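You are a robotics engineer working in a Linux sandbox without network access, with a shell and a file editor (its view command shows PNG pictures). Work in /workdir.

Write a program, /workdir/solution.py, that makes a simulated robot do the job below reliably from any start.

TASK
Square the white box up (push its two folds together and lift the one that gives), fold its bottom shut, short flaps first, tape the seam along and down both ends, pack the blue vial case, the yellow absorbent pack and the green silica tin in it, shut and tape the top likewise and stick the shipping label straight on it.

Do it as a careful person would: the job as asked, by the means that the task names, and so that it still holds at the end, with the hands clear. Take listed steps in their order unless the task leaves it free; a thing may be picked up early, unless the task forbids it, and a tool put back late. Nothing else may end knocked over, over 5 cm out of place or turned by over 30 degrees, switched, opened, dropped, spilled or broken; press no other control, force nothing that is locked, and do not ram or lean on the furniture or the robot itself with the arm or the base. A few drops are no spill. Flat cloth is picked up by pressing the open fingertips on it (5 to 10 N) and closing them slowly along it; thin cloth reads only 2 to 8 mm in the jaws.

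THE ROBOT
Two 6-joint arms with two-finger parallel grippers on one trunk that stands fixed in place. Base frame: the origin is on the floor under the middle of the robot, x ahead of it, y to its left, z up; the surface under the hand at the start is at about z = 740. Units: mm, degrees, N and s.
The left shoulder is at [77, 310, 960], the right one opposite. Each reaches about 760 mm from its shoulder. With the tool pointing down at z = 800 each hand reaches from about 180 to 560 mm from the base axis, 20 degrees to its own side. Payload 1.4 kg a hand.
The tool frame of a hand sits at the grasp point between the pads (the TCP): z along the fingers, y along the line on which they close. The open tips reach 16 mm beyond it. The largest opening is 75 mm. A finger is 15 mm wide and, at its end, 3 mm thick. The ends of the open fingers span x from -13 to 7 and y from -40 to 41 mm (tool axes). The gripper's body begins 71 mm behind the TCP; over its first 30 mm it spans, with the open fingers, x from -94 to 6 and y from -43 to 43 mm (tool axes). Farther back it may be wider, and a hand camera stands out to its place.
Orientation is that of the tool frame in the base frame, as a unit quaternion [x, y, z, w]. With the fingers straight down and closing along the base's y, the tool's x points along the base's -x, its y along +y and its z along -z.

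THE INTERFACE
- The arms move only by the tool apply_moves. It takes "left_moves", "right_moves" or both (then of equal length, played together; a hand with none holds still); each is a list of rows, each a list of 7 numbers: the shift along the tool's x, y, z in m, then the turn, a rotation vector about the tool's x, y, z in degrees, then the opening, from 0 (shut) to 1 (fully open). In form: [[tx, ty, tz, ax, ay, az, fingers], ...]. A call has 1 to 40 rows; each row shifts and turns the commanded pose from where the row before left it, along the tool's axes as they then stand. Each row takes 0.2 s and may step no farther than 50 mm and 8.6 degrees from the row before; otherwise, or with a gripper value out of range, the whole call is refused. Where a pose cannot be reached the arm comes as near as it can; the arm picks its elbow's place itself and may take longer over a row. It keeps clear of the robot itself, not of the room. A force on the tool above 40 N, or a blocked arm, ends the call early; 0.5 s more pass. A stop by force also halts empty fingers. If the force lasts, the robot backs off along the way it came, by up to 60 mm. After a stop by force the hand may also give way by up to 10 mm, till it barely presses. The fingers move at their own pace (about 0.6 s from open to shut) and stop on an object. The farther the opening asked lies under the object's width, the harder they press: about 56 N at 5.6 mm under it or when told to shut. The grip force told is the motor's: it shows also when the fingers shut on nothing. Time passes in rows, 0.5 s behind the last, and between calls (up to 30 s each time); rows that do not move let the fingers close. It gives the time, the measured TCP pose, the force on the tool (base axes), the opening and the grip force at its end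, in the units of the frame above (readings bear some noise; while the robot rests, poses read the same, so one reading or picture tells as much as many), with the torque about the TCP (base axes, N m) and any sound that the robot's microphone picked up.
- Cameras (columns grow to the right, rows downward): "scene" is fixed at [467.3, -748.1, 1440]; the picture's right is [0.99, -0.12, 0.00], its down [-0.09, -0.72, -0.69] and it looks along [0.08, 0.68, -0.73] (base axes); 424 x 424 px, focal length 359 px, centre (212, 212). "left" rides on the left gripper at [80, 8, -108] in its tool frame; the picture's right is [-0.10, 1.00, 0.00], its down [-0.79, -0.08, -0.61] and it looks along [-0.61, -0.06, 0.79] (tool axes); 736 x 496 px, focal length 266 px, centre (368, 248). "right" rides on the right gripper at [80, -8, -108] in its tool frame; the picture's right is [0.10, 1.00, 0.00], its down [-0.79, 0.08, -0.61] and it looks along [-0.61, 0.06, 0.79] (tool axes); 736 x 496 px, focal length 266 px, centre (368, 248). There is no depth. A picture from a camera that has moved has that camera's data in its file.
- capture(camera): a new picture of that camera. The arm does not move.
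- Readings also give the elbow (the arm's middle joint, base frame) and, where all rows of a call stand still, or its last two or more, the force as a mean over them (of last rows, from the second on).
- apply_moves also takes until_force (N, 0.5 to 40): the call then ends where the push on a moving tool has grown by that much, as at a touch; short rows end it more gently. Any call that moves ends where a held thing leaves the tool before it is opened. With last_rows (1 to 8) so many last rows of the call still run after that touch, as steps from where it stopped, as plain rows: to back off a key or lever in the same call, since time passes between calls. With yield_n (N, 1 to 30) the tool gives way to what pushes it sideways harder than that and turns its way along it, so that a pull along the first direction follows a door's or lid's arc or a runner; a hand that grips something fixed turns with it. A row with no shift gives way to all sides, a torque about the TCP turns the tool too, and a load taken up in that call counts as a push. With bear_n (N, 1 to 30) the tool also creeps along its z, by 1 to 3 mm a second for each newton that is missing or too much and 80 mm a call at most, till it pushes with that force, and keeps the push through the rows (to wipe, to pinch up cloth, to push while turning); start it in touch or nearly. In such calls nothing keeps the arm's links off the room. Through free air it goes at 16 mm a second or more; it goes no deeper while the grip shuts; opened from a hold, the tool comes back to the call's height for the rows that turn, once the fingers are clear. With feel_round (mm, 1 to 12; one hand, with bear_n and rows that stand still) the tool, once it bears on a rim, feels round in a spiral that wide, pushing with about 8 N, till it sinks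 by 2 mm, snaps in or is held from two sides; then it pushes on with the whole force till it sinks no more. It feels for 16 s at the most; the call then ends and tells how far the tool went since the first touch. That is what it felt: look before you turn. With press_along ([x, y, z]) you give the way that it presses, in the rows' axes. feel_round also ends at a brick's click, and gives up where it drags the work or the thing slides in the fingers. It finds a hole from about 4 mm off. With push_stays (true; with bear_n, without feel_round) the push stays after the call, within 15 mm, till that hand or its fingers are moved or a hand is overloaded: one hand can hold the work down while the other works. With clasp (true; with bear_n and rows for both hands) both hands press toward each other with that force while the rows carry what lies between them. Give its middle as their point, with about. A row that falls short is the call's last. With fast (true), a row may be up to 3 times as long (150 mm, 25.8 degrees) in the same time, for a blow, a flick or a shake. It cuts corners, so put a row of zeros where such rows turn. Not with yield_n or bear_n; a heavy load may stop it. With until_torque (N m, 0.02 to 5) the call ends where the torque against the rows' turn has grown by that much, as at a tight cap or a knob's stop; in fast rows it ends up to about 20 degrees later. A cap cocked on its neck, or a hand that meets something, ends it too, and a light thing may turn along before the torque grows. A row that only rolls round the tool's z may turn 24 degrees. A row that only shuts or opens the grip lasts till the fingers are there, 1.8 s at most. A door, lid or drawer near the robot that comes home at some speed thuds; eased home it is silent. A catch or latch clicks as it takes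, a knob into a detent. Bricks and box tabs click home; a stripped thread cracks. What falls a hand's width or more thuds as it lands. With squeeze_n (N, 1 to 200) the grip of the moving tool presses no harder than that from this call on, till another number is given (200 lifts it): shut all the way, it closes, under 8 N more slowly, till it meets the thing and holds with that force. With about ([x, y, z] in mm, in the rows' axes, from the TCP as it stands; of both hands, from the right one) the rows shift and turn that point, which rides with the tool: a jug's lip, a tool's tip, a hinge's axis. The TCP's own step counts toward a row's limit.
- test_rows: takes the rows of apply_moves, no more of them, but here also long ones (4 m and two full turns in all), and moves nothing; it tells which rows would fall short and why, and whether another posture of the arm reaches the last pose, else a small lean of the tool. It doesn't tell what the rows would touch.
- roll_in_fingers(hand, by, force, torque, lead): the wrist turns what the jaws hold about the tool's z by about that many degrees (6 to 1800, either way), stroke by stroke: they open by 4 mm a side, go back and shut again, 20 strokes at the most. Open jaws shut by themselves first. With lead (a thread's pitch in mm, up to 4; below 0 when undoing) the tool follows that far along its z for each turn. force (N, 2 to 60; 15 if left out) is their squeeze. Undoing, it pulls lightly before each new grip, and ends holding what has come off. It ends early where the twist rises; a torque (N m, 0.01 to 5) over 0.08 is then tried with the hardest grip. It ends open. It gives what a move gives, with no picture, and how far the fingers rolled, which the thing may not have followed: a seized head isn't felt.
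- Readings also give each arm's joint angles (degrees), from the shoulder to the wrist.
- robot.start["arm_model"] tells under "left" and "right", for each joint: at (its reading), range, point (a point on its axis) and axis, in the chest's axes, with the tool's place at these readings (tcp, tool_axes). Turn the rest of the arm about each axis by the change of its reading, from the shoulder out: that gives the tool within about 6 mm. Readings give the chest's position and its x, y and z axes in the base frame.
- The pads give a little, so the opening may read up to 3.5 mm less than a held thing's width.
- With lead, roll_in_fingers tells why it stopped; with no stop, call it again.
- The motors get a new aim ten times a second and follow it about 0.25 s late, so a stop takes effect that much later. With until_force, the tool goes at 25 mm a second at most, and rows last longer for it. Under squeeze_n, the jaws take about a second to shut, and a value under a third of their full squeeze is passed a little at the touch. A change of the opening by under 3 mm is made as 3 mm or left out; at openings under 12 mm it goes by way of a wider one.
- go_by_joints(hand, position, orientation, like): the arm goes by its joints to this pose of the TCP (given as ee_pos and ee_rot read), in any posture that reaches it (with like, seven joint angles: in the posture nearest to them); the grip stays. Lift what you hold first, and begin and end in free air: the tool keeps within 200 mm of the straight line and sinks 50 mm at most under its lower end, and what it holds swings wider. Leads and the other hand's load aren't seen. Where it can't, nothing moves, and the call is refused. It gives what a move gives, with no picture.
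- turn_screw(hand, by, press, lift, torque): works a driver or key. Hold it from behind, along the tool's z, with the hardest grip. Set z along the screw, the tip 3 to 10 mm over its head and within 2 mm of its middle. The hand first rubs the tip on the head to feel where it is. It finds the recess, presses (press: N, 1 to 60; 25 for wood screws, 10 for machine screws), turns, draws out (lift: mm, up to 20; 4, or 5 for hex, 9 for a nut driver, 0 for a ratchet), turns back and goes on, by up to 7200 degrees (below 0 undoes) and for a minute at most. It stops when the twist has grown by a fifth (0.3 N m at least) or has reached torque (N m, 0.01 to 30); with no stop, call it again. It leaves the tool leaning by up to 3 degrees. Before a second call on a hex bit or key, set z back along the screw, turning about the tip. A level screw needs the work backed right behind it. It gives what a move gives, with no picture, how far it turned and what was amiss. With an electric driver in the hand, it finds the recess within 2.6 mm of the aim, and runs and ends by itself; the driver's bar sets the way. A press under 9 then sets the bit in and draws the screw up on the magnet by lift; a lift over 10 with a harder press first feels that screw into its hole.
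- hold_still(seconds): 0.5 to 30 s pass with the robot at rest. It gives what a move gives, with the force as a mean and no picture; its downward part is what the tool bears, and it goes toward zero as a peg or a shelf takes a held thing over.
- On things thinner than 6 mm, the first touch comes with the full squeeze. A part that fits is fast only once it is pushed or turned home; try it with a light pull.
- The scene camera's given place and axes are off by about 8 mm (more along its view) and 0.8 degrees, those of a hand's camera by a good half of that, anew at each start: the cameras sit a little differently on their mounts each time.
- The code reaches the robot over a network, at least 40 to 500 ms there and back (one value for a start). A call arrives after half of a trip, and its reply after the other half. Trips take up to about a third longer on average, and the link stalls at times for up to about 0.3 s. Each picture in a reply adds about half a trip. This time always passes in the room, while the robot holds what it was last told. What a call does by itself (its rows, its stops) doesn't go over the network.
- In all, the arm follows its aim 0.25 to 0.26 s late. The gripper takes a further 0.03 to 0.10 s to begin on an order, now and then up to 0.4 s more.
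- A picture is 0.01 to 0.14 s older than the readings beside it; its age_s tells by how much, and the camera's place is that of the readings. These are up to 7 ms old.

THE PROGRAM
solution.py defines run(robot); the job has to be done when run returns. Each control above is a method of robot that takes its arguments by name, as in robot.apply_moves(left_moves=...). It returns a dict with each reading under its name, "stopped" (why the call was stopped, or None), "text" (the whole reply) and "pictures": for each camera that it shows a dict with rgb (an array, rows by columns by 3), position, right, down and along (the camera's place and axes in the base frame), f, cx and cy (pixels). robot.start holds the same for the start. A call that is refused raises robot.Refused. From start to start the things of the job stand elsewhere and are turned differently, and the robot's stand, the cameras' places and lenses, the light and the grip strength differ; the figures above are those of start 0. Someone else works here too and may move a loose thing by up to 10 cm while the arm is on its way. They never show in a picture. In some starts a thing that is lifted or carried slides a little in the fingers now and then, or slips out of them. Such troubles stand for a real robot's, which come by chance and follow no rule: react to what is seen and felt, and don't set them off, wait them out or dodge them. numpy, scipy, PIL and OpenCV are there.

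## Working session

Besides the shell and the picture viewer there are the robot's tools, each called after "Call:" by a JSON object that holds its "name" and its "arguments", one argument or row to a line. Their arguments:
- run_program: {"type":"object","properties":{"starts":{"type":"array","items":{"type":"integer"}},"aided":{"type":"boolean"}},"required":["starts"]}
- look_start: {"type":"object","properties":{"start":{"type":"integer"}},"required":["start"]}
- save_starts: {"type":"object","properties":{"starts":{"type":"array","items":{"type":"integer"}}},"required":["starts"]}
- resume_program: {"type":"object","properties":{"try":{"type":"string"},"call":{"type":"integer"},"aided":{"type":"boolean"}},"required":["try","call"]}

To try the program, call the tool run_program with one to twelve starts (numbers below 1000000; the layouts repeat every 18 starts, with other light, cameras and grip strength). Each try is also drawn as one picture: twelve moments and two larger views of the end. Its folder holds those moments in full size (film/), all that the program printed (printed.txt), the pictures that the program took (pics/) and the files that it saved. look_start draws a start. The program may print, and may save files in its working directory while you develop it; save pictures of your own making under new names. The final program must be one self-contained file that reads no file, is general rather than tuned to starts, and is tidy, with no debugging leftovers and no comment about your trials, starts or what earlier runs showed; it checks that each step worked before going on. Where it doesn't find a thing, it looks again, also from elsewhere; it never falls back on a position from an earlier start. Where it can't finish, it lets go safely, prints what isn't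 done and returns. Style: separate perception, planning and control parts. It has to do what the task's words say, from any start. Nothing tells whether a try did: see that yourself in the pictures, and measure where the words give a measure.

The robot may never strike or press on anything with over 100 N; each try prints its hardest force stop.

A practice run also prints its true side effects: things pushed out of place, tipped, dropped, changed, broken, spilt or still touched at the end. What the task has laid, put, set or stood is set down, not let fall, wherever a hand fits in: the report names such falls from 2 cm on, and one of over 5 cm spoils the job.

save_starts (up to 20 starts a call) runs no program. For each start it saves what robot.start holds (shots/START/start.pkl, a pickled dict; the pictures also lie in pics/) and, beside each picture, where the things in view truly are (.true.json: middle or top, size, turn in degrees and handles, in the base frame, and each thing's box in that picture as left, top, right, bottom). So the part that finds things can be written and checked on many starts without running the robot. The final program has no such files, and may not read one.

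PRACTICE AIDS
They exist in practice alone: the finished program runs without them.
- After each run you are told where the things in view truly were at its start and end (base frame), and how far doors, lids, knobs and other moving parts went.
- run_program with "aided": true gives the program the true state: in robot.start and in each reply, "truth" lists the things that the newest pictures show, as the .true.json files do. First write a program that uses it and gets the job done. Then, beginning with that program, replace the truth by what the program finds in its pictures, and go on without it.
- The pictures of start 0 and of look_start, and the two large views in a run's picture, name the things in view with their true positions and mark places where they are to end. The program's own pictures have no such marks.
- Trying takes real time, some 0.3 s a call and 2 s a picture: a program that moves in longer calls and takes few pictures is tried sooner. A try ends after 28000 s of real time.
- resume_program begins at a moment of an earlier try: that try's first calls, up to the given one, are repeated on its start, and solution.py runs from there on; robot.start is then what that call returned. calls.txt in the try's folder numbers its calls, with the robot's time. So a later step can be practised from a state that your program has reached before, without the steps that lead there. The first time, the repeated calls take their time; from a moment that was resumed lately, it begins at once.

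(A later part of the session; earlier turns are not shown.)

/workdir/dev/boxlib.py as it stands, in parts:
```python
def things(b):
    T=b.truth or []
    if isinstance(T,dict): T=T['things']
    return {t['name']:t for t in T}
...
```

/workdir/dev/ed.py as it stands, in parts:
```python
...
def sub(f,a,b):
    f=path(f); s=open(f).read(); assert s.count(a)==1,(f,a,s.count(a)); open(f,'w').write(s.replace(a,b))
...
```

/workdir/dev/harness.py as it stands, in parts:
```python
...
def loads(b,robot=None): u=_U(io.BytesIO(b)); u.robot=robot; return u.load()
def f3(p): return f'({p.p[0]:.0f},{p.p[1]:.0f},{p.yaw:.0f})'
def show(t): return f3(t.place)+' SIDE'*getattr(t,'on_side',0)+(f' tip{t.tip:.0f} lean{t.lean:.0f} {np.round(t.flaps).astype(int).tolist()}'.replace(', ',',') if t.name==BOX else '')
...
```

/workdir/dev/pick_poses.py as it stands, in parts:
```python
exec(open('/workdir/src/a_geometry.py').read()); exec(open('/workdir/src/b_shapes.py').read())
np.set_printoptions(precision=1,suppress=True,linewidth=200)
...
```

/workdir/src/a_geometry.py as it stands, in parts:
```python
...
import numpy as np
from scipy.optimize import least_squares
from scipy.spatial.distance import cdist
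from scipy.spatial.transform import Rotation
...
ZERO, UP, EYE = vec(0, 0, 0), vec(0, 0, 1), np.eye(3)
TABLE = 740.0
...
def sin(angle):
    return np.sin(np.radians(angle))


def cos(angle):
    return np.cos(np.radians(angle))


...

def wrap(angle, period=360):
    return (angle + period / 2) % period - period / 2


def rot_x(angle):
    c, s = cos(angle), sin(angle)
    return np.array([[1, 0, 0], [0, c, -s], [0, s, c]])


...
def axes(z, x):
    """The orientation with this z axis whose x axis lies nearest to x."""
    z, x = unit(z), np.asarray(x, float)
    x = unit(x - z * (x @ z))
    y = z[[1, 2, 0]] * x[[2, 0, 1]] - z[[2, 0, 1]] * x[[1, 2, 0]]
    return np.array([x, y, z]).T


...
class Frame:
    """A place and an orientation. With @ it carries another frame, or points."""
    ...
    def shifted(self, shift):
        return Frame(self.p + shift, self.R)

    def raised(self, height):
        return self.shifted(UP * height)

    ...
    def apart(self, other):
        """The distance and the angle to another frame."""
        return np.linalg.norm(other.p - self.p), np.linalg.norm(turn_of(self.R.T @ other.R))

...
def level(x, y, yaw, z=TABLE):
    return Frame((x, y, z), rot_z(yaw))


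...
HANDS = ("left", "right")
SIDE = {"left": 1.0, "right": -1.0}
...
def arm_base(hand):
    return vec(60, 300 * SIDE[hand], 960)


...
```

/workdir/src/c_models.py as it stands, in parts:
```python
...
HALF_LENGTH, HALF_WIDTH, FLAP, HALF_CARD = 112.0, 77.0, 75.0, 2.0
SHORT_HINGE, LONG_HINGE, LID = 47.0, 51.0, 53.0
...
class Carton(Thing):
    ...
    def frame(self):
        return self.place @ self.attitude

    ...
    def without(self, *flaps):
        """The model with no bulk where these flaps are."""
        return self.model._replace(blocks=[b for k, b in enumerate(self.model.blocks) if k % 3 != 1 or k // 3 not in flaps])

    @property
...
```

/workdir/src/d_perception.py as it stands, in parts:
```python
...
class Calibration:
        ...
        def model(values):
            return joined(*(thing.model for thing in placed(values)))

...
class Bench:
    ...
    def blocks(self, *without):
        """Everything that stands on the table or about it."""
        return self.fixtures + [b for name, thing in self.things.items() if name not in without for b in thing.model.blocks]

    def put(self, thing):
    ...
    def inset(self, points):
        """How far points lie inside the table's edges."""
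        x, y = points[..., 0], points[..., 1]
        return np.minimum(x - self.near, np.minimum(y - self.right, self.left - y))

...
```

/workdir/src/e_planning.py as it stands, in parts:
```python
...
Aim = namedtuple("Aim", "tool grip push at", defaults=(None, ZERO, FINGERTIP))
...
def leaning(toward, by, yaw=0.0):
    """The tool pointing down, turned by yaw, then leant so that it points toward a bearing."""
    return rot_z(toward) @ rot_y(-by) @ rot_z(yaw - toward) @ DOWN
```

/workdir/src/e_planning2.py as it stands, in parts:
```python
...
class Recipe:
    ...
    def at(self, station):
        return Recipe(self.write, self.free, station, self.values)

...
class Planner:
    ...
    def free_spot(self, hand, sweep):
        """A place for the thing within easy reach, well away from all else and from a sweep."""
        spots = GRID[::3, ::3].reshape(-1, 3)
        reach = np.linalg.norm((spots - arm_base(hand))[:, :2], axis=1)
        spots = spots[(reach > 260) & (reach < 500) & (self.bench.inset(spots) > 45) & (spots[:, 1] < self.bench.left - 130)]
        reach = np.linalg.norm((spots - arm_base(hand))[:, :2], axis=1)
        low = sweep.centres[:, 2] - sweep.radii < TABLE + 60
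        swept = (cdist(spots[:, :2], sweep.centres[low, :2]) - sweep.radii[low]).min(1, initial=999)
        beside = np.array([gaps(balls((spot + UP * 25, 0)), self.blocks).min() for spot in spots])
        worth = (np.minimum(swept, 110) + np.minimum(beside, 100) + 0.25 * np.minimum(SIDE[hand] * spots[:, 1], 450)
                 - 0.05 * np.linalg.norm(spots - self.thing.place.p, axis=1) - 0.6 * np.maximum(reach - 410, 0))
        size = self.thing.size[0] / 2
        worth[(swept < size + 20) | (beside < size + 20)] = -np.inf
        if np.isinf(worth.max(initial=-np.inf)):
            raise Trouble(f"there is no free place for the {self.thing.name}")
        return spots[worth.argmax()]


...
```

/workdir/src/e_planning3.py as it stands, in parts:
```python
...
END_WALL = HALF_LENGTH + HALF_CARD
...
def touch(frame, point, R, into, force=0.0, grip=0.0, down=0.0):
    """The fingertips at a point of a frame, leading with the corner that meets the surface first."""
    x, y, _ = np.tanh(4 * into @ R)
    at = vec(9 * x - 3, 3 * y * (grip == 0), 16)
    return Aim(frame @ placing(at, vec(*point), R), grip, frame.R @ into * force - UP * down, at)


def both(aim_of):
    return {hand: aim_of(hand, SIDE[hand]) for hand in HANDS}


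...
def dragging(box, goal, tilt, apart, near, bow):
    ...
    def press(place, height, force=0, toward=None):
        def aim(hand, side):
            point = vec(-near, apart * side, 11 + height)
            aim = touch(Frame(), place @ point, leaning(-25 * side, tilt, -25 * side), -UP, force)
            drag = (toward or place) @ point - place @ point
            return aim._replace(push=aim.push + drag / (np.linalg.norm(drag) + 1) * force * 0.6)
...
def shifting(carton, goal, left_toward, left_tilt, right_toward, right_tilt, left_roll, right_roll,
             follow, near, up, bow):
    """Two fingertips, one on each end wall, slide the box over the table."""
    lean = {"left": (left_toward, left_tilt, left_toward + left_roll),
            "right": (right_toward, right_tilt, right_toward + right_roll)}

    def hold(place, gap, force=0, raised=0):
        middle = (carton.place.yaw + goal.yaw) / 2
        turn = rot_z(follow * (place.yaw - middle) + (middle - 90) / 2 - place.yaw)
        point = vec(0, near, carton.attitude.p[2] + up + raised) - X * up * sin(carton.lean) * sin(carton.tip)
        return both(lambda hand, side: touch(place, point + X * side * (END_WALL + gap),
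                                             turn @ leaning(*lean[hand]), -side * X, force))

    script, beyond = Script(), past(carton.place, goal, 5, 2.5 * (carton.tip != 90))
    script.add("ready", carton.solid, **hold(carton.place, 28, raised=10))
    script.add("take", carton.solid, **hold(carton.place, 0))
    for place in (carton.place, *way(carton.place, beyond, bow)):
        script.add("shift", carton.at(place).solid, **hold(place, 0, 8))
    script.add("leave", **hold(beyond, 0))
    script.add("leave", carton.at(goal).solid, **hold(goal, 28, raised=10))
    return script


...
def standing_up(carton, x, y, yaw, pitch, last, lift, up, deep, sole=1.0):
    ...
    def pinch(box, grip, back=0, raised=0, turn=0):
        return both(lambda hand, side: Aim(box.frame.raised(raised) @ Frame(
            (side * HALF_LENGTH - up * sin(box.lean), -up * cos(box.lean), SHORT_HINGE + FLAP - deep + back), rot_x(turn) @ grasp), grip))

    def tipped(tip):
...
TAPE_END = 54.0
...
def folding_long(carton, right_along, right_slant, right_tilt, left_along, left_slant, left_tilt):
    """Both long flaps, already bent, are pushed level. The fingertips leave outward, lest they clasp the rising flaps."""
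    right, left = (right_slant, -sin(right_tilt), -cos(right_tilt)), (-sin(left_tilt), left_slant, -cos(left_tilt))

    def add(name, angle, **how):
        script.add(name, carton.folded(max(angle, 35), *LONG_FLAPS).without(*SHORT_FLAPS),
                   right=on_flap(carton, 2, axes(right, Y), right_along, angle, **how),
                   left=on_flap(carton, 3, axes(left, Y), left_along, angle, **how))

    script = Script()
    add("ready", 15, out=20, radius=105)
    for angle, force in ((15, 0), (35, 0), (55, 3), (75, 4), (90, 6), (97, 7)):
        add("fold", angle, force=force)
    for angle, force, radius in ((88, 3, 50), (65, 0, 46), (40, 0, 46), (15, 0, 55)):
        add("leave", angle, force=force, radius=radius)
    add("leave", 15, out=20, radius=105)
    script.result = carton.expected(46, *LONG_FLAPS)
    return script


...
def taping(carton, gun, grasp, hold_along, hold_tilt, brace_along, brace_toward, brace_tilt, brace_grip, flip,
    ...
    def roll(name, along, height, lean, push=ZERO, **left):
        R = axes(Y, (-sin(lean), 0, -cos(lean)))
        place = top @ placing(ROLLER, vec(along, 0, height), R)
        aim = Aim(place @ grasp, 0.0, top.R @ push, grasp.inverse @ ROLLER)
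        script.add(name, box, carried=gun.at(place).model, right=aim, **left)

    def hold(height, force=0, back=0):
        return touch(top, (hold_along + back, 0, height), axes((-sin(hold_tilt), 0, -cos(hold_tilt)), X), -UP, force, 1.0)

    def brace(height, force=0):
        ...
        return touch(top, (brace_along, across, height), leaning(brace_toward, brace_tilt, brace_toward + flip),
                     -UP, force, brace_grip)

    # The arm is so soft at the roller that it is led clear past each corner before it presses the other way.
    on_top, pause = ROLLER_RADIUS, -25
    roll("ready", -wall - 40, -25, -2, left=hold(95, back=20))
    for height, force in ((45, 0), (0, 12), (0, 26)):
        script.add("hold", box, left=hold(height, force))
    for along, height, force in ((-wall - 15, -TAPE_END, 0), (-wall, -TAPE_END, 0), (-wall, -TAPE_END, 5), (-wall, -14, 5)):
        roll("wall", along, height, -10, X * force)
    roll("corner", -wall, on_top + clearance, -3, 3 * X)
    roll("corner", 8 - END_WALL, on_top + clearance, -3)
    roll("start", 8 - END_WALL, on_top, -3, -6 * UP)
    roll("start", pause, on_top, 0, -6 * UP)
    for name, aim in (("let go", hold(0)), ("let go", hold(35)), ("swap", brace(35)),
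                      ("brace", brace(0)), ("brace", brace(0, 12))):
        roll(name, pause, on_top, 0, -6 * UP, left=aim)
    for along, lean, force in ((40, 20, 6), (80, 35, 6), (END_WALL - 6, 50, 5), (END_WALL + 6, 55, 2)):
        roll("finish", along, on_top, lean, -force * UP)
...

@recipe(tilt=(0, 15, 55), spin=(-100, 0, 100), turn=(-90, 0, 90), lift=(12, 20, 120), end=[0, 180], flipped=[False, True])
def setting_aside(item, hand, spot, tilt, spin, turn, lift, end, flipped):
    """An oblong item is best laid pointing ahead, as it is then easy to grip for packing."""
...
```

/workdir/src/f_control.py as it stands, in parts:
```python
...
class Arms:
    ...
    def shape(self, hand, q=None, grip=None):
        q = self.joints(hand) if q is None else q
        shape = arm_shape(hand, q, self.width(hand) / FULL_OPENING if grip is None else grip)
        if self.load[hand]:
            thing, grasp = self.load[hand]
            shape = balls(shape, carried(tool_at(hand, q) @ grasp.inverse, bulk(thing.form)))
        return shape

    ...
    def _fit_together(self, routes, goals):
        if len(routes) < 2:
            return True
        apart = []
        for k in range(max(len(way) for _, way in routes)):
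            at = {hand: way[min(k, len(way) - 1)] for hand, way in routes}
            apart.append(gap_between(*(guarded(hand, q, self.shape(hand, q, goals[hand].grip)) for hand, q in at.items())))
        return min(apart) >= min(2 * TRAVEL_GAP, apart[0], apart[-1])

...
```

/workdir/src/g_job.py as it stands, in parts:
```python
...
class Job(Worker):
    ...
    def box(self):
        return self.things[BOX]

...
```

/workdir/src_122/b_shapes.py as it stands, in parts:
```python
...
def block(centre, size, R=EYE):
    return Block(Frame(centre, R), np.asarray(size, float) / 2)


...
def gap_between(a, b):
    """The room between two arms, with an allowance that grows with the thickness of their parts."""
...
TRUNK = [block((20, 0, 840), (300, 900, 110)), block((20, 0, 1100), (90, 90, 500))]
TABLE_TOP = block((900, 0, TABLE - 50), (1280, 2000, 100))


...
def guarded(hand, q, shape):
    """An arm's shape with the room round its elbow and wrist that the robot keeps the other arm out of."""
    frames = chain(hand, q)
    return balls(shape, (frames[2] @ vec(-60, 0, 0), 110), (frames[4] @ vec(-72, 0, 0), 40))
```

```bash
cd /workdir && cat > dev/t.py <<'EOF'
from ed import *
sub('a_geometry.py','from scipy.optimize import least_squares\n','')
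sub('a_geometry.py','''def wrap(angle, period=360):
    return (angle + period / 2) % period - period / 2


''','')
sub('b_shapes.py','TABLE_TOP = block((900, 0, TABLE - 50), (1280, 2000, 100))\n','')
sub('c_models.py','''        return self.model._replace(blocks=[b for k, b in enumerate(self.model.blocks) if k % 3 != 1 or k // 3 not in flaps])
''','''        gone = [3 * flap + 1 for flap in flaps]
        return self.model._replace(blocks=[b for k, b in enumerate(self.model.blocks) if k not in gone])
''')
sub('d_perception.py','''        return self.fixtures + [b for name, thing in self.things.items() if name not in without for b in thing.model.blocks]
''','''        things = [thing for name, thing in self.things.items() if name not in without]
        return self.fixtures + [b for thing in things for b in thing.model.blocks]
''')
sub('e_planning2.py','''        spots = spots[(reach > 260) & (reach < 500) & (self.bench.inset(spots) > 45) & (spots[:, 1] < self.bench.left - 130)]
        reach = np.linalg.norm((spots - arm_base(hand))[:, :2], axis=1)
''','''        handy = (reach > 260) & (reach < 500) & (self.bench.inset(spots) > 45) & (spots[:, 1] < self.bench.left - 130)
        spots, reach = spots[handy], reach[handy]
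''')
sub('e_planning3.py','''        return both(lambda hand, side: Aim(box.frame.raised(raised) @ Frame(
            (side * HALF_LENGTH - up * sin(box.lean), -up * cos(box.lean), SHORT_HINGE + FLAP - deep + back), rot_x(turn) @ grasp), grip))
''','''        between_hands = Frame((-up * sin(box.lean), -up * cos(box.lean), SHORT_HINGE + FLAP - deep + back),
                              rot_x(turn) @ grasp)
        return both(lambda side: Aim(box.frame.raised(raised) @ between_hands.shifted(X * side * HALF_LENGTH), grip))
''')
sub('e_planning3.py','''    return {hand: aim_of(hand, SIDE[hand]) for hand in HANDS}''','''    """An aim for each hand, from its side."""
    return {hand: aim_of(SIDE[hand]) for hand in HANDS}''')
sub('e_planning3.py','        def aim(hand, side):','        def aim(side):')
sub('e_planning3.py','''    lean = {"left": (left_toward, left_tilt, left_toward + left_roll),
            "right": (right_toward, right_tilt, right_toward + right_roll)}
''','''    lean = {SIDE["left"]: leaning(left_toward, left_tilt, left_toward + left_roll),
            SIDE["right"]: leaning(right_toward, right_tilt, right_toward + right_roll)}
''')
sub('e_planning3.py','''        return both(lambda hand, side: touch(place, point + X * side * (END_WALL + gap),
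                                             turn @ leaning(*lean[hand]), -side * X, force))
''','''        return both(lambda side: touch(place, point + X * side * (END_WALL + gap), turn @ lean[side], -side * X, force))
''')
sub('e_planning3.py','''        return both(lambda hand, side: touch(
            box.frame, (side * (END_WALL + gap), -up, 0),
            axes(-side * X * cos(cant) - fin * sin(cant), -fin), -side * X, force, 1.0))
''','''        return both(lambda side: touch(box.frame, (side * (END_WALL + gap), -up, 0),
                                       axes(-side * X * cos(cant) - fin * sin(cant), -fin), -side * X, force, 1.0))
''')
sub('e_planning3.py','''Both long flaps, already bent, are pushed level. The fingertips leave outward, lest they clasp the rising flaps.''','''Both long flaps, already bent, are pushed level. The fingertips leave outward, so as not to clasp them.''')
sub('e_planning3.py','''        return touch(top, (hold_along + back, 0, height), axes((-sin(hold_tilt), 0, -cos(hold_tilt)), X), -UP, force, 1.0)
''','''        R = axes((-sin(hold_tilt), 0, -cos(hold_tilt)), X)
        return touch(top, (hold_along + back, 0, height), R, -UP, force, 1.0)
''')
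sub('e_planning3.py','''    for along, height, force in ((-wall - 15, -TAPE_END, 0), (-wall, -TAPE_END, 0), (-wall, -TAPE_END, 5), (-wall, -14, 5)):
        roll("wall", along, height, -10, X * force)
''','''    for gap, height, force in ((15, -TAPE_END, 0), (0, -TAPE_END, 0), (0, -TAPE_END, 5), (0, -14, 5)):
        roll("wall", -wall - gap, height, -10, X * force)
''')
sub('e_planning3.py','''turn=(-90, 0, 90), lift=(12, 20, 120), end=[0, 180], flipped=[False, True])''','''turn=(-90, 0, 90), lift=(12, 20, 120),
        end=[0, 180], flipped=[False, True])''')
sub('f_control.py','''            apart.append(gap_between(*(guarded(hand, q, self.shape(hand, q, goals[hand].grip)) for hand, q in at.items())))
''','''            shapes = [guarded(hand, q, self.shape(hand, q, goals[hand].grip)) for hand, q in at.items()]
            apart.append(gap_between(*shapes))
''')
EOF
PYTHONPATH=dev python dev/t.py; python dev/lint.py; grep -n "hand, side" src/*.py; grep -n "^def f3" dev/harness.py; sed -i 's/^def f3(p)/def wrap(angle,period=360): return (angle+period\/2)%period-period\/2\ndef f3(p)/' dev/harness.py; export OMP_NUM_THREADS=1; timeout 560 python dev/dry.py 4 2>&1 | tail -3; python dev/mk.py
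```

```text
unused []
dups []
2966 lines
37:def f3(p): return f'({p.p[0]:.0f},{p.p[1]:.0f},{p.yaw:.0f})'
 peeling  w0.0 0s  
 labelling  w0.0 0s  
DONE 4 382 918 101
```

Call:
{"name": "run_program", "arguments": {
  "starts": [78,79,80,81,82,83,84,85],
  "aided": true
}}

```text
start 78: the program ran to its end; ended at 1588 s after 719 calls; force stops 0; side effects: none; picture: runs/132_start78/film.png
truly, at the start (base frame, mm): white box middle [445.0, 25.0, 742.0], turned -90.0 degrees; blue vial case middle [594.0, 175.0, 759.0], turned -166.0 degrees; white box inside top [400.0, 25.0, 818.0], turned -90.0 degrees; yellow absorbent pack middle [339.0, 218.0, 755.0], turned 116.0 degrees; green silica tin middle [350.0, -315.0, 758.0], turned -90.0 degrees; shipping label middle [565.0, 290.0, 815.0], turned -90.0 degrees; white box left bottom flap middle [360.0, 60.0, 748.0], turned to 0.0 degrees (shut 90.0, open 0.0); white box back bottom flap middle [356.0, -125.0, 751.0], turned to 0.0 degrees (shut 90.0, open 0.0); white box front bottom flap middle [356.0, 25.0, 742.0], turned to 0.0 degrees (shut 90.0, open 0.0); white box right bottom flap middle [360.0, -160.0, 744.0], turned to -0.0 degrees (shut 90.0, open 0.0); white box left wall middle [445.0, 60.0, 748.0], turned to 2.0 degrees (shut 90.0, open 0.0); white box back wall middle [445.0, -125.0, 751.0], turned to 178.0 degrees (shut 90.0, open 0.0); white box right wall middle [445.0, -160.0, 744.0], turned to 2.0 degrees (shut 90.0, open 0.0); white box left top flap middle [530.0, 60.0, 748.0], turned to 0.0 degrees (shut 90.0, open 0.0); white box front top flap middle [534.0, 25.0, 742.0], turned to 0.0 degrees (shut 90.0, open 0.0); white box back top flap middle [534.0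, -125.0, 751.0], turned to 0.0 degrees (shut 90.0, open 0.0)
truly, at the end (base frame, mm): white box middle [538.0, -120.0, 792.0], turned -42.0 degrees; shipping label middle [471.0, -201.0, 845.0], turned -131.0 degrees; white box back top flap middle [463.0, -208.0, 843.0], turned to 90.3 degrees (shut 90.0, open 0.0); white box left top flap middle [433.0, -129.0, 839.0], turned to 90.0 degrees (shut 90.0, open 0.0); white box back wall middle [437.0, -236.0, 792.0], turned to 91.0 degrees (shut 90.0, open 0.0); white box left wall middle [404.0, -104.0, 792.0], turned to 89.0 degrees (shut 90.0, open 0.0); white box front top flap middle [512.0, -149.0, 843.0], turned to 90.3 degrees (shut 90.0, open 0.0); white box right top flap middle [542.0, -228.0, 839.0], turned to 90.0 degrees (shut 90.0, open 0.0); white box right wall middle [571.0, -253.0, 792.0], turned to 89.0 degrees (shut 90.0, open 0.0); red tape gun middle [476.0, -398.0, 769.0], turned 10.0 degrees; label feeder middle [591.0, 290.0, 777.0], turned -90.0 degrees
truly, parts that move: white box left bottom flap turns from 90 (shut) to 0 (open) degrees: 0 at the start, -1.2 to 153.2 on the way, 89.7 at the end; white box back bottom flap turns from 90 (shut) to 0 (open) degrees: 0 at the start, -1.5 to 90.3 on the way, 90 at the end; white box front bottom flap turns from 90 (shut) to 0 (open) degrees: 0 at the start, -1.5 to 90.3 on the way, 90 at the end; white box right bottom flap turns from 90 (shut) to 0 (open) degrees: -0 at the start, -0.5 to 133.7 on the way, 89.7 at the end; white box left wall turns from 90 (shut) to 0 (open) degrees: 2 at the start, 2 to 104.4 on the way, 89 at the end; white box back wall turns from 90 (shut) to 0 (open) degrees: 178 at the start, 75.6 to 178 on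 the way, 91 at the end; white box right wall turns from 90 (shut) to 0 (open) degrees: 2 at the start, 2 to 104.4 on the way, 89 at the end; white box left top flap turns from 90 (shut) to 0 (open) degrees: 0 at the start, -0.9 to 149.1 on the way, 90 at the end
[471] A try failed, as the green silica tin has been moved.
[719] END cpu 166

start 79: the program ran to its end; ended at 1431 s after 735 calls; force stops 0; side effects: none; picture: runs/132_start79/film.png
truly, at the start (base frame, mm): white box middle [489.0, 38.0, 742.0], turned -109.0 degrees; blue vial case middle [489.0, 252.0, 759.0], turned 105.0 degrees; white box inside top [446.0, 53.0, 818.0], turned -109.0 degrees; yellow absorbent pack middle [377.0, 250.0, 755.0], turned -12.0 degrees; green silica tin middle [418.0, -256.0, 758.0], turned -96.0 degrees; shipping label middle [611.0, 263.0, 815.0], turned -80.0 degrees; white box back bottom flap middle [356.0, -75.0, 751.0], turned to 0.0 degrees (shut 90.0, open 0.0); white box back wall middle [440.0, -104.0, 751.0], turned to 178.0 degrees (shut 90.0, open 0.0); white box left bottom flap middle [420.0, 99.0, 748.0], turned to 0.0 degrees (shut 90.0, open 0.0); white box front bottom flap middle [404.0, 67.0, 742.0], turned to 0.0 degrees (shut 90.0, open 0.0); white box back top flap middle [524.0, -133.0, 751.0], turned to 0.0 degrees (shut 90.0, open 0.0); white box left wall middle [500.0, 71.0, 748.0], turned to 2.0 degrees (shut 90.0, open 0.0); white box front top flap middle [573.0, 9.0, 742.0], turned to 0.0 degrees (shut 90.0, open 0.0); label feeder middle [636.0, 268.0, 777.0], turned -80.0 degrees; white box left top flap middle [580.0, 44.0, 748.0], turned to 0.0 degrees (shut 90.0, open 0.0); red tape gun middle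 [558.0, -353.0, 769.0], turned 0.0 degrees
truly, at the end (base frame, mm): white box middle [556.0, -132.0, 792.0], turned -50.0 degrees; shipping label middle [473.0, -204.0, 845.0], turned -138.0 degrees; white box back top flap middle [470.0, -209.0, 843.0], turned to 90.2 degrees (shut 90.0, open 0.0); white box left top flap middle [451.0, -126.0, 839.0], turned to 90.0 degrees (shut 90.0, open 0.0); white box back wall middle [440.0, -234.0, 792.0], turned to 91.2 degrees (shut 90.0, open 0.0); white box left wall middle [426.0, -98.0, 792.0], turned to 88.8 degrees (shut 90.0, open 0.0); white box front top flap middle [527.0, -157.0, 843.0], turned to 90.3 degrees (shut 90.0, open 0.0); white box right top flap middle [545.0, -240.0, 839.0], turned to 90.0 degrees (shut 90.0, open 0.0); red tape gun middle [554.0, -356.0, 769.0], turned 1.0 degrees; label feeder middle [636.0, 268.0, 777.0], turned -80.0 degrees
truly, parts that move: white box back bottom flap turns from 90 (shut) to 0 (open) degrees: 0 at the start, -1.5 to 90.3 on the way, 90 at the end; white box back wall turns from 90 (shut) to 0 (open) degrees: 178 at the start, 75.8 to 178 on the way, 91.2 at the end; white box left bottom flap turns from 90 (shut) to 0 (open) degrees: 0 at the start, -0.7 to 153.3 on the way, 89.7 at the end; white box front bottom flap turns from 90 (shut) to 0 (open) degrees: 0 at the start, -1.5 to 90.3 on the way, 90 at the end; white box back top flap turns from 90 (shut) to 0 (open) degrees: 0 at the start, 0 to 90.3 on the way, 90.2 at the end; white box left wall turns from 90 (shut) to 0 (open) degrees: 2 at the start, 2 to 104.2 on the way, 88.8 at the end; white box front top flap turns from 90 (shut) to 0 (open) degrees: 0 at the start, 0 to 90.3 on the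 way, 90.3 at the end; white box left top flap turns from 90 (shut) to 0 (open) degrees: 0 at the start, -1.4 to 151.4 on the way, 90 at the end
[231] A try failed, as a long flap has sprung back too far.
[286] A try failed, as the tape has not taken hold on the end wall.
[416]  FAIL packing (423,-29,65) feeder/0@take2=14
[416]  FAIL setting_aside (535,294,-74) feeder/0@take2=14
[735] END cpu 200

start 80: the program ran to its end; ended at 1260 s after 651 calls; force stops 0; side effects: none; picture: runs/132_start80/film.png
truly, at the start (base frame, mm): blue vial case middle [363.0, 235.0, 759.0], turned -110.0 degrees; white box inside top [422.0, 5.0, 818.0], turned -112.0 degrees; yellow absorbent pack middle [465.0, 427.0, 755.0], turned -24.0 degrees; green silica tin middle [313.0, -289.0, 758.0], turned -86.0 degrees; shipping label middle [485.0, 254.0, 815.0], turned -72.0 degrees; white box back bottom flap middle [325.0, -117.0, 751.0], turned to 0.0 degrees (shut 90.0, open 0.0); label feeder middle [510.0, 263.0, 777.0], turned -72.0 degrees; white box left bottom flap middle [398.0, 53.0, 748.0], turned to 0.0 degrees (shut 90.0, open 0.0); white box right bottom flap middle [316.0, -152.0, 744.0], turned to -0.0 degrees (shut 90.0, open 0.0); white box front bottom flap middle [381.0, 22.0, 742.0], turned to 0.0 degrees (shut 90.0, open 0.0); white box back wall middle [408.0, -150.0, 751.0], turned to 178.0 degrees (shut 90.0, open 0.0); white box right wall middle [395.0, -183.0, 744.0], turned to 2.0 degrees (shut 90.0, open 0.0); white box left wall middle [477.0, 21.0, 748.0], turned to 2.0 degrees (shut 90.0, open 0.0); white box back top flap middle [490.0, -183.0, 751.0], turned to 0.0 degrees (shut 90.0, open 0.0); white box right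 top flap middle [474.0, -215.0, 744.0], turned to -0.0 degrees (shut 90.0, open 0.0); white box left top flap middle [555.0, -10.0, 748.0], turned to 0.0 degrees (shut 90.0, open 0.0)
truly, at the end (base frame, mm): white box middle [540.0, -137.0, 792.0], turned -45.0 degrees; shipping label middle [466.0, -212.0, 845.0], turned -135.0 degrees; white box back top flap middle [459.0, -218.0, 843.0], turned to 90.3 degrees (shut 90.0, open 0.0); white box left top flap middle [434.0, -138.0, 839.0], turned to 90.0 degrees (shut 90.0, open 0.0); white box back wall middle [432.0, -245.0, 792.0], turned to 90.5 degrees (shut 90.0, open 0.0); white box left wall middle [407.0, -111.0, 792.0], turned to 89.5 degrees (shut 90.0, open 0.0); white box front top flap middle [513.0, -163.0, 843.0], turned to 90.3 degrees (shut 90.0, open 0.0); white box right top flap middle [538.0, -243.0, 839.0], turned to 90.0 degrees (shut 90.0, open 0.0); label feeder middle [510.0, 263.0, 777.0], turned -72.0 degrees; white box right wall middle [565.0, -271.0, 792.0], turned to 89.5 degrees (shut 90.0, open 0.0); red tape gun middle [556.0, -411.0, 769.0], turned -6.0 degrees
truly, parts that move: white box back bottom flap turns from 90 (shut) to 0 (open) degrees: 0 at the start, -1.4 to 90.3 on the way, 90 at the end; white box left bottom flap turns from 90 (shut) to 0 (open) degrees: 0 at the start, -0.8 to 150.9 on the way, 89.7 at the end; white box right bottom flap turns from 90 (shut) to 0 (open) degrees: -0 at the start, -0.7 to 133.8 on the way, 89.7 at the end; white box front bottom flap turns from 90 (shut) to 0 (open) degrees: 0 at the start, -0.1 to 90.3 on the way, 90 at the end; white box back wall turns from 90 (shut) to 0 (open) degrees: 178 at the start, 73.5 to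 178 on the way, 90.5 at the end; white box right wall turns from 90 (shut) to 0 (open) degrees: 2 at the start, 2 to 106.5 on the way, 89.5 at the end; white box left wall turns from 90 (shut) to 0 (open) degrees: 2 at the start, 2 to 106.5 on the way, 89.5 at the end; white box back top flap turns from 90 (shut) to 0 (open) degrees: 0 at the start, 0 to 90.3 on the way, 90.3 at the end
[651] END cpu 141

start 81: the program ran to its end; ended at 1310 s after 662 calls; force stops 0; side effects: none; picture: runs/132_start81/film.png
truly, at the start (base frame, mm): white box middle [469.0, -30.0, 742.0], turned -100.0 degrees; blue vial case middle [522.0, 163.0, 759.0], turned -77.0 degrees; white box inside top [425.0, -23.0, 818.0], turned -100.0 degrees; yellow absorbent pack middle [420.0, 164.0, 755.0], turned -8.0 degrees; green silica tin middle [500.0, -321.0, 758.0], turned -121.0 degrees; shipping label middle [586.0, 293.0, 815.0], turned -76.0 degrees; white box left bottom flap middle [392.0, 19.0, 748.0], turned to 0.0 degrees (shut 90.0, open 0.0); white box front bottom flap middle [382.0, -15.0, 742.0], turned to 0.0 degrees (shut 90.0, open 0.0); white box left wall middle [475.0, 4.0, 748.0], turned to 2.0 degrees (shut 90.0, open 0.0); red tape gun middle [564.0, -489.0, 769.0], turned 9.0 degrees; label feeder middle [611.0, 299.0, 777.0], turned -76.0 degrees; white box left top flap middle [559.0, -10.0, 748.0], turned to 0.0 degrees (shut 90.0, open 0.0); white box front top flap middle [557.0, -46.0, 742.0], turned to 0.0 degrees (shut 90.0, open 0.0); white box right bottom flap middle [354.0, -198.0, 744.0], turned to -0.0 degrees (shut 90.0, open 0.0); white box right wall middle [438.0, -213.0, 744.0], turned to 2.0 degrees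 (shut 90.0, open 0.0); white box back bottom flap middle [356.0, -163.0, 751.0], turned to 0.0 degrees (shut 90.0, open 0.0)
truly, at the end (base frame, mm): white box middle [536.0, -110.0, 792.0], turned -45.0 degrees; shipping label middle [461.0, -187.0, 845.0], turned -135.0 degrees; white box back top flap middle [456.0, -194.0, 843.0], turned to 90.3 degrees (shut 90.0, open 0.0); white box left top flap middle [431.0, -114.0, 839.0], turned to 90.0 degrees (shut 90.0, open 0.0); white box back wall middle [430.0, -221.0, 792.0], turned to 91.1 degrees (shut 90.0, open 0.0); white box left wall middle [403.0, -87.0, 792.0], turned to 88.9 degrees (shut 90.0, open 0.0); white box front top flap middle [509.0, -137.0, 843.0], turned to 90.2 degrees (shut 90.0, open 0.0); white box right top flap middle [535.0, -218.0, 839.0], turned to 90.0 degrees (shut 90.0, open 0.0); white box back bottom flap middle [456.0, -194.0, 742.0], turned to 90.0 degrees (shut 90.0, open 0.0); white box right wall middle [562.0, -244.0, 792.0], turned to 88.9 degrees (shut 90.0, open 0.0); label feeder middle [611.0, 299.0, 777.0], turned -76.0 degrees; red tape gun middle [563.0, -487.0, 769.0], turned 10.0 degrees
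truly, parts that move: white box left bottom flap turns from 90 (shut) to 0 (open) degrees: 0 at the start, -0.7 to 154.8 on the way, 89.7 at the end; white box front bottom flap turns from 90 (shut) to 0 (open) degrees: 0 at the start, -1.5 to 90.3 on the way, 90 at the end; white box left wall turns from 90 (shut) to 0 (open) degrees: 2 at the start, 2 to 105.4 on the way, 88.9 at the end; white box left top flap turns from 90 (shut) to 0 (open) degrees: 0 at the start, -1.7 to 151.5 on the way, 90 at the end; white box front top flap turns from 90 (shut) to 0 (open) degrees: 0 at the start, -6.1 to 90.3 on the way, 90.2 at the end; white box right bottom flap turns from 90 (shut) to 0 (open) degrees: -0 at the start, -0.4 to 135.8 on the way, 89.7 at the end; white box right wall turns from 90 (shut) to 0 (open) degrees: 2 at the start, 2 to 105.4 on the way, 88.9 at the end; white box back bottom flap turns from 90 (shut) to 0 (open) degrees: 0 at the start, -1.5 to 90.3 on the way, 90 at the end
[662] END cpu 153

start 82: the program ran to its end; ended at 1442 s after 638 calls; force stops 0; side effects: none; picture: runs/132_start82/film.png
truly, at the start (base frame, mm): white box middle [546.0, 53.0, 742.0], turned -111.0 degrees; blue vial case middle [511.0, 359.0, 759.0], turned 153.0 degrees; white box inside top [504.0, 69.0, 818.0], turned -111.0 degrees; yellow absorbent pack middle [439.0, 251.0, 755.0], turned 165.0 degrees; green silica tin middle [420.0, -279.0, 758.0], turned -77.0 degrees; shipping label middle [726.0, 295.0, 815.0], turned -93.0 degrees; white box back bottom flap middle [410.0, -56.0, 751.0], turned to 0.0 degrees (shut 90.0, open 0.0); white box right bottom flap middle [401.0, -90.0, 744.0], turned to -0.0 degrees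 (shut 90.0, open 0.0); white box back wall middle [493.0, -87.0, 751.0], turned to 178.0 degrees (shut 90.0, open 0.0); white box right wall middle [481.0, -120.0, 744.0], turned to 2.0 degrees (shut 90.0, open 0.0); white box front bottom flap middle [462.0, 84.0, 742.0], turned to 0.0 degrees (shut 90.0, open 0.0); white box left bottom flap middle [478.0, 116.0, 748.0], turned to 0.0 degrees (shut 90.0, open 0.0); white box right top flap middle [560.0, -150.0, 744.0], turned to -0.0 degrees (shut 90.0, open 0.0); white box back top flap middle [576.0, -119.0, 751.0], turned to 0.0 degrees (shut 90.0, open 0.0); white box left wall middle [558.0, 86.0, 748.0], turned to 2.0 degrees (shut 90.0, open 0.0)
truly, at the end (base frame, mm): white box middle [534.0, -142.0, 792.0], turned -42.0 degrees; shipping label middle [464.0, -225.0, 845.0], turned -132.0 degrees; white box back top flap middle [458.0, -229.0, 843.0], turned to 90.3 degrees (shut 90.0, open 0.0); white box left top flap middle [429.0, -150.0, 839.0], turned to 90.0 degrees (shut 90.0, open 0.0); white box back wall middle [433.0, -258.0, 792.0], turned to 91.0 degrees (shut 90.0, open 0.0); white box left wall middle [400.0, -125.0, 792.0], turned to 89.0 degrees (shut 90.0, open 0.0); white box front top flap middle [508.0, -170.0, 843.0], turned to 90.3 degrees (shut 90.0, open 0.0); white box right top flap middle [538.0, -250.0, 839.0], turned to 90.0 degrees (shut 90.0, open 0.0); white box right wall middle [566.0, -275.0, 792.0], turned to 89.0 degrees (shut 90.0, open 0.0); red tape gun middle [640.0, -367.0, 769.0], turned -6.0 degrees
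truly, parts that move: white box back bottom flap turns from 90 (shut) to 0 (open) degrees: 0 at the start, 0 to 90.3 on the way, 90 at the end; white box right bottom flap turns from 90 (shut) to 0 (open) degrees: -0 at the start, -0.1 to 133.8 on the way, 89.7 at the end; white box back wall turns from 90 (shut) to 0 (open) degrees: 178 at the start, 71.4 to 178 on the way, 91 at the end; white box right wall turns from 90 (shut) to 0 (open) degrees: 2 at the start, 2 to 108.6 on the way, 89 at the end; white box front bottom flap turns from 90 (shut) to 0 (open) degrees: 0 at the start, -0.1 to 90.3 on the way, 90 at the end; white box left bottom flap turns from 90 (shut) to 0 (open) degrees: 0 at the start, 0 to 148.6 on the way, 89.7 at the end; white box right top flap turns from 90 (shut) to 0 (open) degrees: -0 at the start, -0.8 to 134.3 on the way, 90 at the end; white box back top flap turns from 90 (shut) to 0 (open) degrees: 0 at the start, 0 to 90.3 on the way, 90.3 at the end
[638] END cpu 139

start 83: the program ran to its end; ended at 1631 s after 705 calls; force stops 0; side effects: none; picture: runs/132_start83/film.png
truly, at the start (base frame, mm): white box middle [522.0, 157.0, 742.0], turned -80.0 degrees; blue vial case middle [495.0, 439.0, 759.0], turned -166.0 degrees; white box inside top [478.0, 149.0, 818.0], turned -80.0 degrees; yellow absorbent pack middle [380.0, 366.0, 755.0], turned -58.0 degrees; green silica tin middle [520.0, -168.0, 758.0], turned -86.0 degrees; shipping label middle [627.0, 423.0, 815.0], turned -80.0 degrees; white box back bottom flap middle [462.0, -6.0, 751.0], turned to 0.0 degrees (shut 90.0, open 0.0); white box front bottom flap middle [435.0, 141.0, 742.0], turned to 0.0 degrees (shut 90.0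, open 0.0); white box right bottom flap middle [472.0, -40.0, 744.0], turned to -0.0 degrees (shut 90.0, open 0.0); white box left bottom flap middle [432.0, 176.0, 748.0], turned to 0.0 degrees (shut 90.0, open 0.0); white box back wall middle [549.0, 10.0, 751.0], turned to 178.0 degrees (shut 90.0, open 0.0); white box left wall middle [516.0, 192.0, 748.0], turned to 2.0 degrees (shut 90.0, open 0.0); white box left top flap middle [599.0, 207.0, 748.0], turned to 0.0 degrees (shut 90.0, open 0.0); white box back top flap middle [637.0, 26.0, 751.0], turned to 0.0 degrees (shut 90.0, open 0.0); white box front top flap middle [610.0, 173.0, 742.0], turned to 0.0 degrees (shut 90.0, open 0.0)
truly, at the end (base frame, mm): white box middle [548.0, -8.0, 792.0], turned -65.0 degrees; shipping label middle [449.0, -57.0, 845.0], turned -155.0 degrees; white box back top flap middle [444.0, -60.0, 843.0], turned to 90.3 degrees (shut 90.0, open 0.0); white box back wall middle [409.0, -76.0, 792.0], turned to 91.1 degrees (shut 90.0, open 0.0); white box left top flap middle [448.0, 25.0, 839.0], turned to 90.0 degrees (shut 90.0, open 0.0); white box left wall middle [431.0, 59.0, 792.0], turned to 88.9 degrees (shut 90.0, open 0.0); white box right top flap middle [509.0, -109.0, 839.0], turned to 90.0 degrees (shut 90.0, open 0.0); white box right wall middle [525.0, -144.0, 792.0], turned to 88.9 degrees (shut 90.0, open 0.0); white box front top flap middle [513.0, -25.0, 843.0], turned to 90.2 degrees (shut 90.0, open 0.0); white box back bottom flap middle [444.0, -60.0, 742.0], turned to 90.0 degrees (shut 90.0, open 0.0); red tape gun middle [559.0, -304.0, 769.0], turned 20.0 degrees
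truly, parts that move: white box back bottom flap turns from 90 (shut) to 0 (open) degrees: 0 at the start, -1.4 to 90.3 on the way, 90 at the end; white box front bottom flap turns from 90 (shut) to 0 (open) degrees: 0 at the start, 0 to 90.3 on the way, 90 at the end; white box right bottom flap turns from 90 (shut) to 0 (open) degrees: -0 at the start, -0.7 to 132.8 on the way, 89.7 at the end; white box left bottom flap turns from 90 (shut) to 0 (open) degrees: 0 at the start, -0.9 to 150.8 on the way, 89.7 at the end; white box back wall turns from 90 (shut) to 0 (open) degrees: 178 at the start, 73.7 to 178 on the way, 91.1 at the end; white box left wall turns from 90 (shut) to 0 (open) degrees: 2 at the start, 2 to 106.3 on the way, 88.9 at the end; white box left top flap turns from 90 (shut) to 0 (open) degrees: 0 at the start, -1.4 to 151.3 on the way, 90 at the end; white box back top flap turns from 90 (shut) to 0 (open) degrees: 0 at the start, 0 to 90.3 on the way, 90.3 at the end
[555]  FAIL taking_gun (531,-432,73) marg1@ready0=29
[705] END cpu 170

start 84: the program ran to its end; ended at 1304 s after 647 calls; force stops 0; side effects: none; picture: runs/132_start84/film.png
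truly, at the start (base frame, mm): white box middle [445.0, -75.0, 742.0], turned -90.0 degrees; blue vial case middle [428.0, 196.0, 759.0], turned 84.0 degrees; white box inside top [400.0, -75.0, 818.0], turned -90.0 degrees; yellow absorbent pack middle [333.0, 262.0, 755.0], turned -173.0 degrees; green silica tin middle [350.0, -415.0, 758.0], turned -90.0 degrees; shipping label middle [565.0, 190.0, 815.0], turned -90.0 degrees; white box back bottom flap middle [356.0, -225.0, 751.0], turned to 0.0 degrees (shut 90.0, open 0.0); white box front bottom flap middle [356.0, -75.0, 742.0], turned to 0.0 degrees (shut 90.0, open 0.0); white box left bottom flap middle [360.0, -40.0, 748.0], turned to 0.0 degrees (shut 90.0, open 0.0); white box back wall middle [445.0, -225.0, 751.0], turned to 178.0 degrees (shut 90.0, open 0.0); white box left wall middle [445.0, -40.0, 748.0], turned to 2.0 degrees (shut 90.0, open 0.0); white box right wall middle [445.0, -260.0, 744.0], turned to 2.0 degrees (shut 90.0, open 0.0); white box back top flap middle [534.0, -225.0, 751.0], turned to 0.0 degrees (shut 90.0, open 0.0); white box front top flap middle [534.0, -75.0, 742.0], turned to 0.0 degrees (shut 90.0, open 0.0); white box left top flap middle [530.0, -40.0, 748.0], turned to 0.0 degrees (shut 90.0, open 0.0); label feeder middle [591.0, 190.0, 777.0], turned -90.0 degrees
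truly, at the end (base frame, mm): white box middle [569.0, -118.0, 792.0], turned -47.0 degrees; shipping label middle [493.0, -190.0, 845.0], turned -136.0 degrees; white box back top flap middle [487.0, -200.0, 843.0], turned to 90.3 degrees (shut 90.0, open 0.0); white box left top flap middle [464.0, -118.0, 839.0], turned to 90.0 degrees (shut 90.0, open 0.0); white box back wall middle [459.0, -226.0, 792.0], turned to 91.2 degrees (shut 90.0, open 0.0); white box left wall middle [437.0, -91.0, 792.0], turned to 88.8 degrees (shut 90.0, open 0.0); white box front top flap middle [541.0, -144.0, 843.0], turned to 90.2 degrees (shut 90.0, open 0.0); white box right top flap middle [564.0, -226.0, 839.0], turned to 90.0 degrees (shut 90.0, open 0.0); white box back bottom flap middle [487.0, -200.0, 742.0], turned to 90.0 degrees (shut 90.0, open 0.0); white box right wall middle [591.0, -253.0, 792.0], turned to 88.8 degrees (shut 90.0, open 0.0); label feeder middle [591.0, 190.0, 777.0], turned -90.0 degrees; red tape gun middle [473.0, -494.0, 769.0], turned 10.0 degrees
truly, parts that move: white box back bottom flap turns from 90 (shut) to 0 (open) degrees: 0 at the start, -1.5 to 90.3 on the way, 90 at the end; white box front bottom flap turns from 90 (shut) to 0 (open) degrees: 0 at the start, -1.5 to 90.3 on the way, 90 at the end; white box left bottom flap turns from 90 (shut) to 0 (open) degrees: 0 at the start, -1 to 153.1 on the way, 89.7 at the end; white box back wall turns from 90 (shut) to 0 (open) degrees: 178 at the start, 76.4 to 178 on the way, 91.2 at the end; white box left wall turns from 90 (shut) to 0 (open) degrees: 2 at the start, 2 to 103.6 on the way, 88.8 at the end; white box right wall turns from 90 (shut) to 0 (open) degrees: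 2 at the start, 2 to 103.6 on the way, 88.8 at the end; white box back top flap turns from 90 (shut) to 0 (open) degrees: 0 at the start, 0 to 90.3 on the way, 90.3 at the end; white box front top flap turns from 90 (shut) to 0 (open) degrees: 0 at the start, -3.6 to 90.3 on the way, 90.2 at the end
[647] END cpu 146

start 85: the program ran to its end; ended at 1439 s after 686 calls; force stops 0; side effects: none; picture: runs/132_start85/film.png
truly, at the start (base frame, mm): white box middle [446.0, 158.0, 742.0], turned -92.0 degrees; blue vial case middle [506.0, 449.0, 759.0], turned 71.0 degrees; white box inside top [402.0, 160.0, 818.0], turned -92.0 degrees; yellow absorbent pack middle [381.0, 355.0, 755.0], turned 88.0 degrees; green silica tin middle [397.0, -228.0, 758.0], turned -85.0 degrees; shipping label middle [638.0, 315.0, 815.0], turned -94.0 degrees; white box back bottom flap middle [351.0, 12.0, 751.0], turned to 0.0 degrees (shut 90.0, open 0.0); white box back wall middle [440.0, 8.0, 751.0], turned to 178.0 degrees (shut 90.0, open 0.0); white box left bottom flap middle [363.0, 197.0, 748.0], turned to 0.0 degrees (shut 90.0, open 0.0); white box front bottom flap middle [358.0, 162.0, 742.0], turned to 0.0 degrees (shut 90.0, open 0.0); white box left wall middle [448.0, 193.0, 748.0], turned to 2.0 degrees (shut 90.0, open 0.0); white box back top flap middle [529.0, 5.0, 751.0], turned to 0.0 degrees (shut 90.0, open 0.0); white box left top flap middle [533.0, 190.0, 748.0], turned to 0.0 degrees (shut 90.0, open 0.0); white box front top flap middle [535.0, 154.0, 742.0], turned to 0.0 degrees (shut 90.0, open 0.0); label feeder middle [663.0, 313.0, 777.0], turned -94.0 degrees
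truly, at the end (base frame, mm): white box middle [548.0, -6.0, 792.0], turned -64.0 degrees; shipping label middle [450.0, -55.0, 845.0], turned -154.0 degrees; white box back top flap middle [446.0, -59.0, 843.0], turned to 90.3 degrees (shut 90.0, open 0.0); white box back wall middle [411.0, -76.0, 792.0], turned to 91.1 degrees (shut 90.0, open 0.0); white box left top flap middle [448.0, 25.0, 839.0], turned to 90.0 degrees (shut 90.0, open 0.0); white box left wall middle [431.0, 59.0, 792.0], turned to 88.9 degrees (shut 90.0, open 0.0); white box right top flap middle [512.0, -108.0, 839.0], turned to 90.0 degrees (shut 90.0, open 0.0); white box right wall middle [529.0, -142.0, 792.0], turned to 88.9 degrees (shut 90.0, open 0.0); white box front top flap middle [514.0, -23.0, 843.0], turned to 90.2 degrees (shut 90.0, open 0.0); white box back bottom flap middle [446.0, -59.0, 742.0], turned to 90.0 degrees (shut 90.0, open 0.0); red tape gun middle [574.0, -276.0, 769.0], turned 26.0 degrees; label feeder middle [663.0, 313.0, 777.0], turned -94.0 degrees
truly, parts that move: white box back bottom flap turns from 90 (shut) to 0 (open) degrees: 0 at the start, -1.5 to 90.3 on the way, 90 at the end; white box back wall turns from 90 (shut) to 0 (open) degrees: 178 at the start, 74.3 to 178 on the way, 91.1 at the end; white box left bottom flap turns from 90 (shut) to 0 (open) degrees: 0 at the start, -1 to 152.5 on the way, 89.7 at the end; white box front bottom flap turns from 90 (shut) to 0 (open) degrees: 0 at the start, -1.5 to 90.3 on the way, 90 at the end; white box left wall turns from 90 (shut) to 0 (open) degrees: 2 at the start, 2 to 105.7 on the way, 88.9 at the end; white box back top flap turns from 90 (shut) to 0 (open) degrees: 0 at the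 start, 0 to 90.3 on the way, 90.3 at the end; white box left top flap turns from 90 (shut) to 0 (open) degrees: 0 at the start, -1.5 to 150.9 on the way, 90 at the end; white box front top flap turns from 90 (shut) to 0 (open) degrees: 0 at the start, -0.1 to 90.3 on the way, 90.2 at the end
[686] END cpu 191
```

```bash
cd /workdir && ls && cp -r src src_132 && wc -l src/*.py && python dev/lint.py; ls runs 2>/dev/null | tail
```

```text
__pycache__
dev
pics
runs
shots
solution.py
src
src_114
src_122
start0
v
   210 src/a_geometry.py
    85 src/b_shapes.py
   303 src/c_models.py
   629 src/d_perception.py
   113 src/e_planning.py
   238 src/e_planning2.py
   560 src/e_planning3.py
   222 src/f_control.py
   605 src/g_job.py
  2965 total
unused []
dups []
2966 lines
130_start77
131_start72
132_start78
132_start79
132_start80
132_start81
132_start82
132_start83
132_start84
132_start85
```

```bash
cd /workdir && export OMP_NUM_THREADS=1 && python dev/ends.py 132_start78 132_start79 132_start80 130_start76; grep -n -i -E "failed|sprung|hold" runs/132_start79/log.txt | head -20
```

```text
53:A try failed, as a long flap has sprung back too far.
72:A try failed, as the tape has not taken hold on the end wall.
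```

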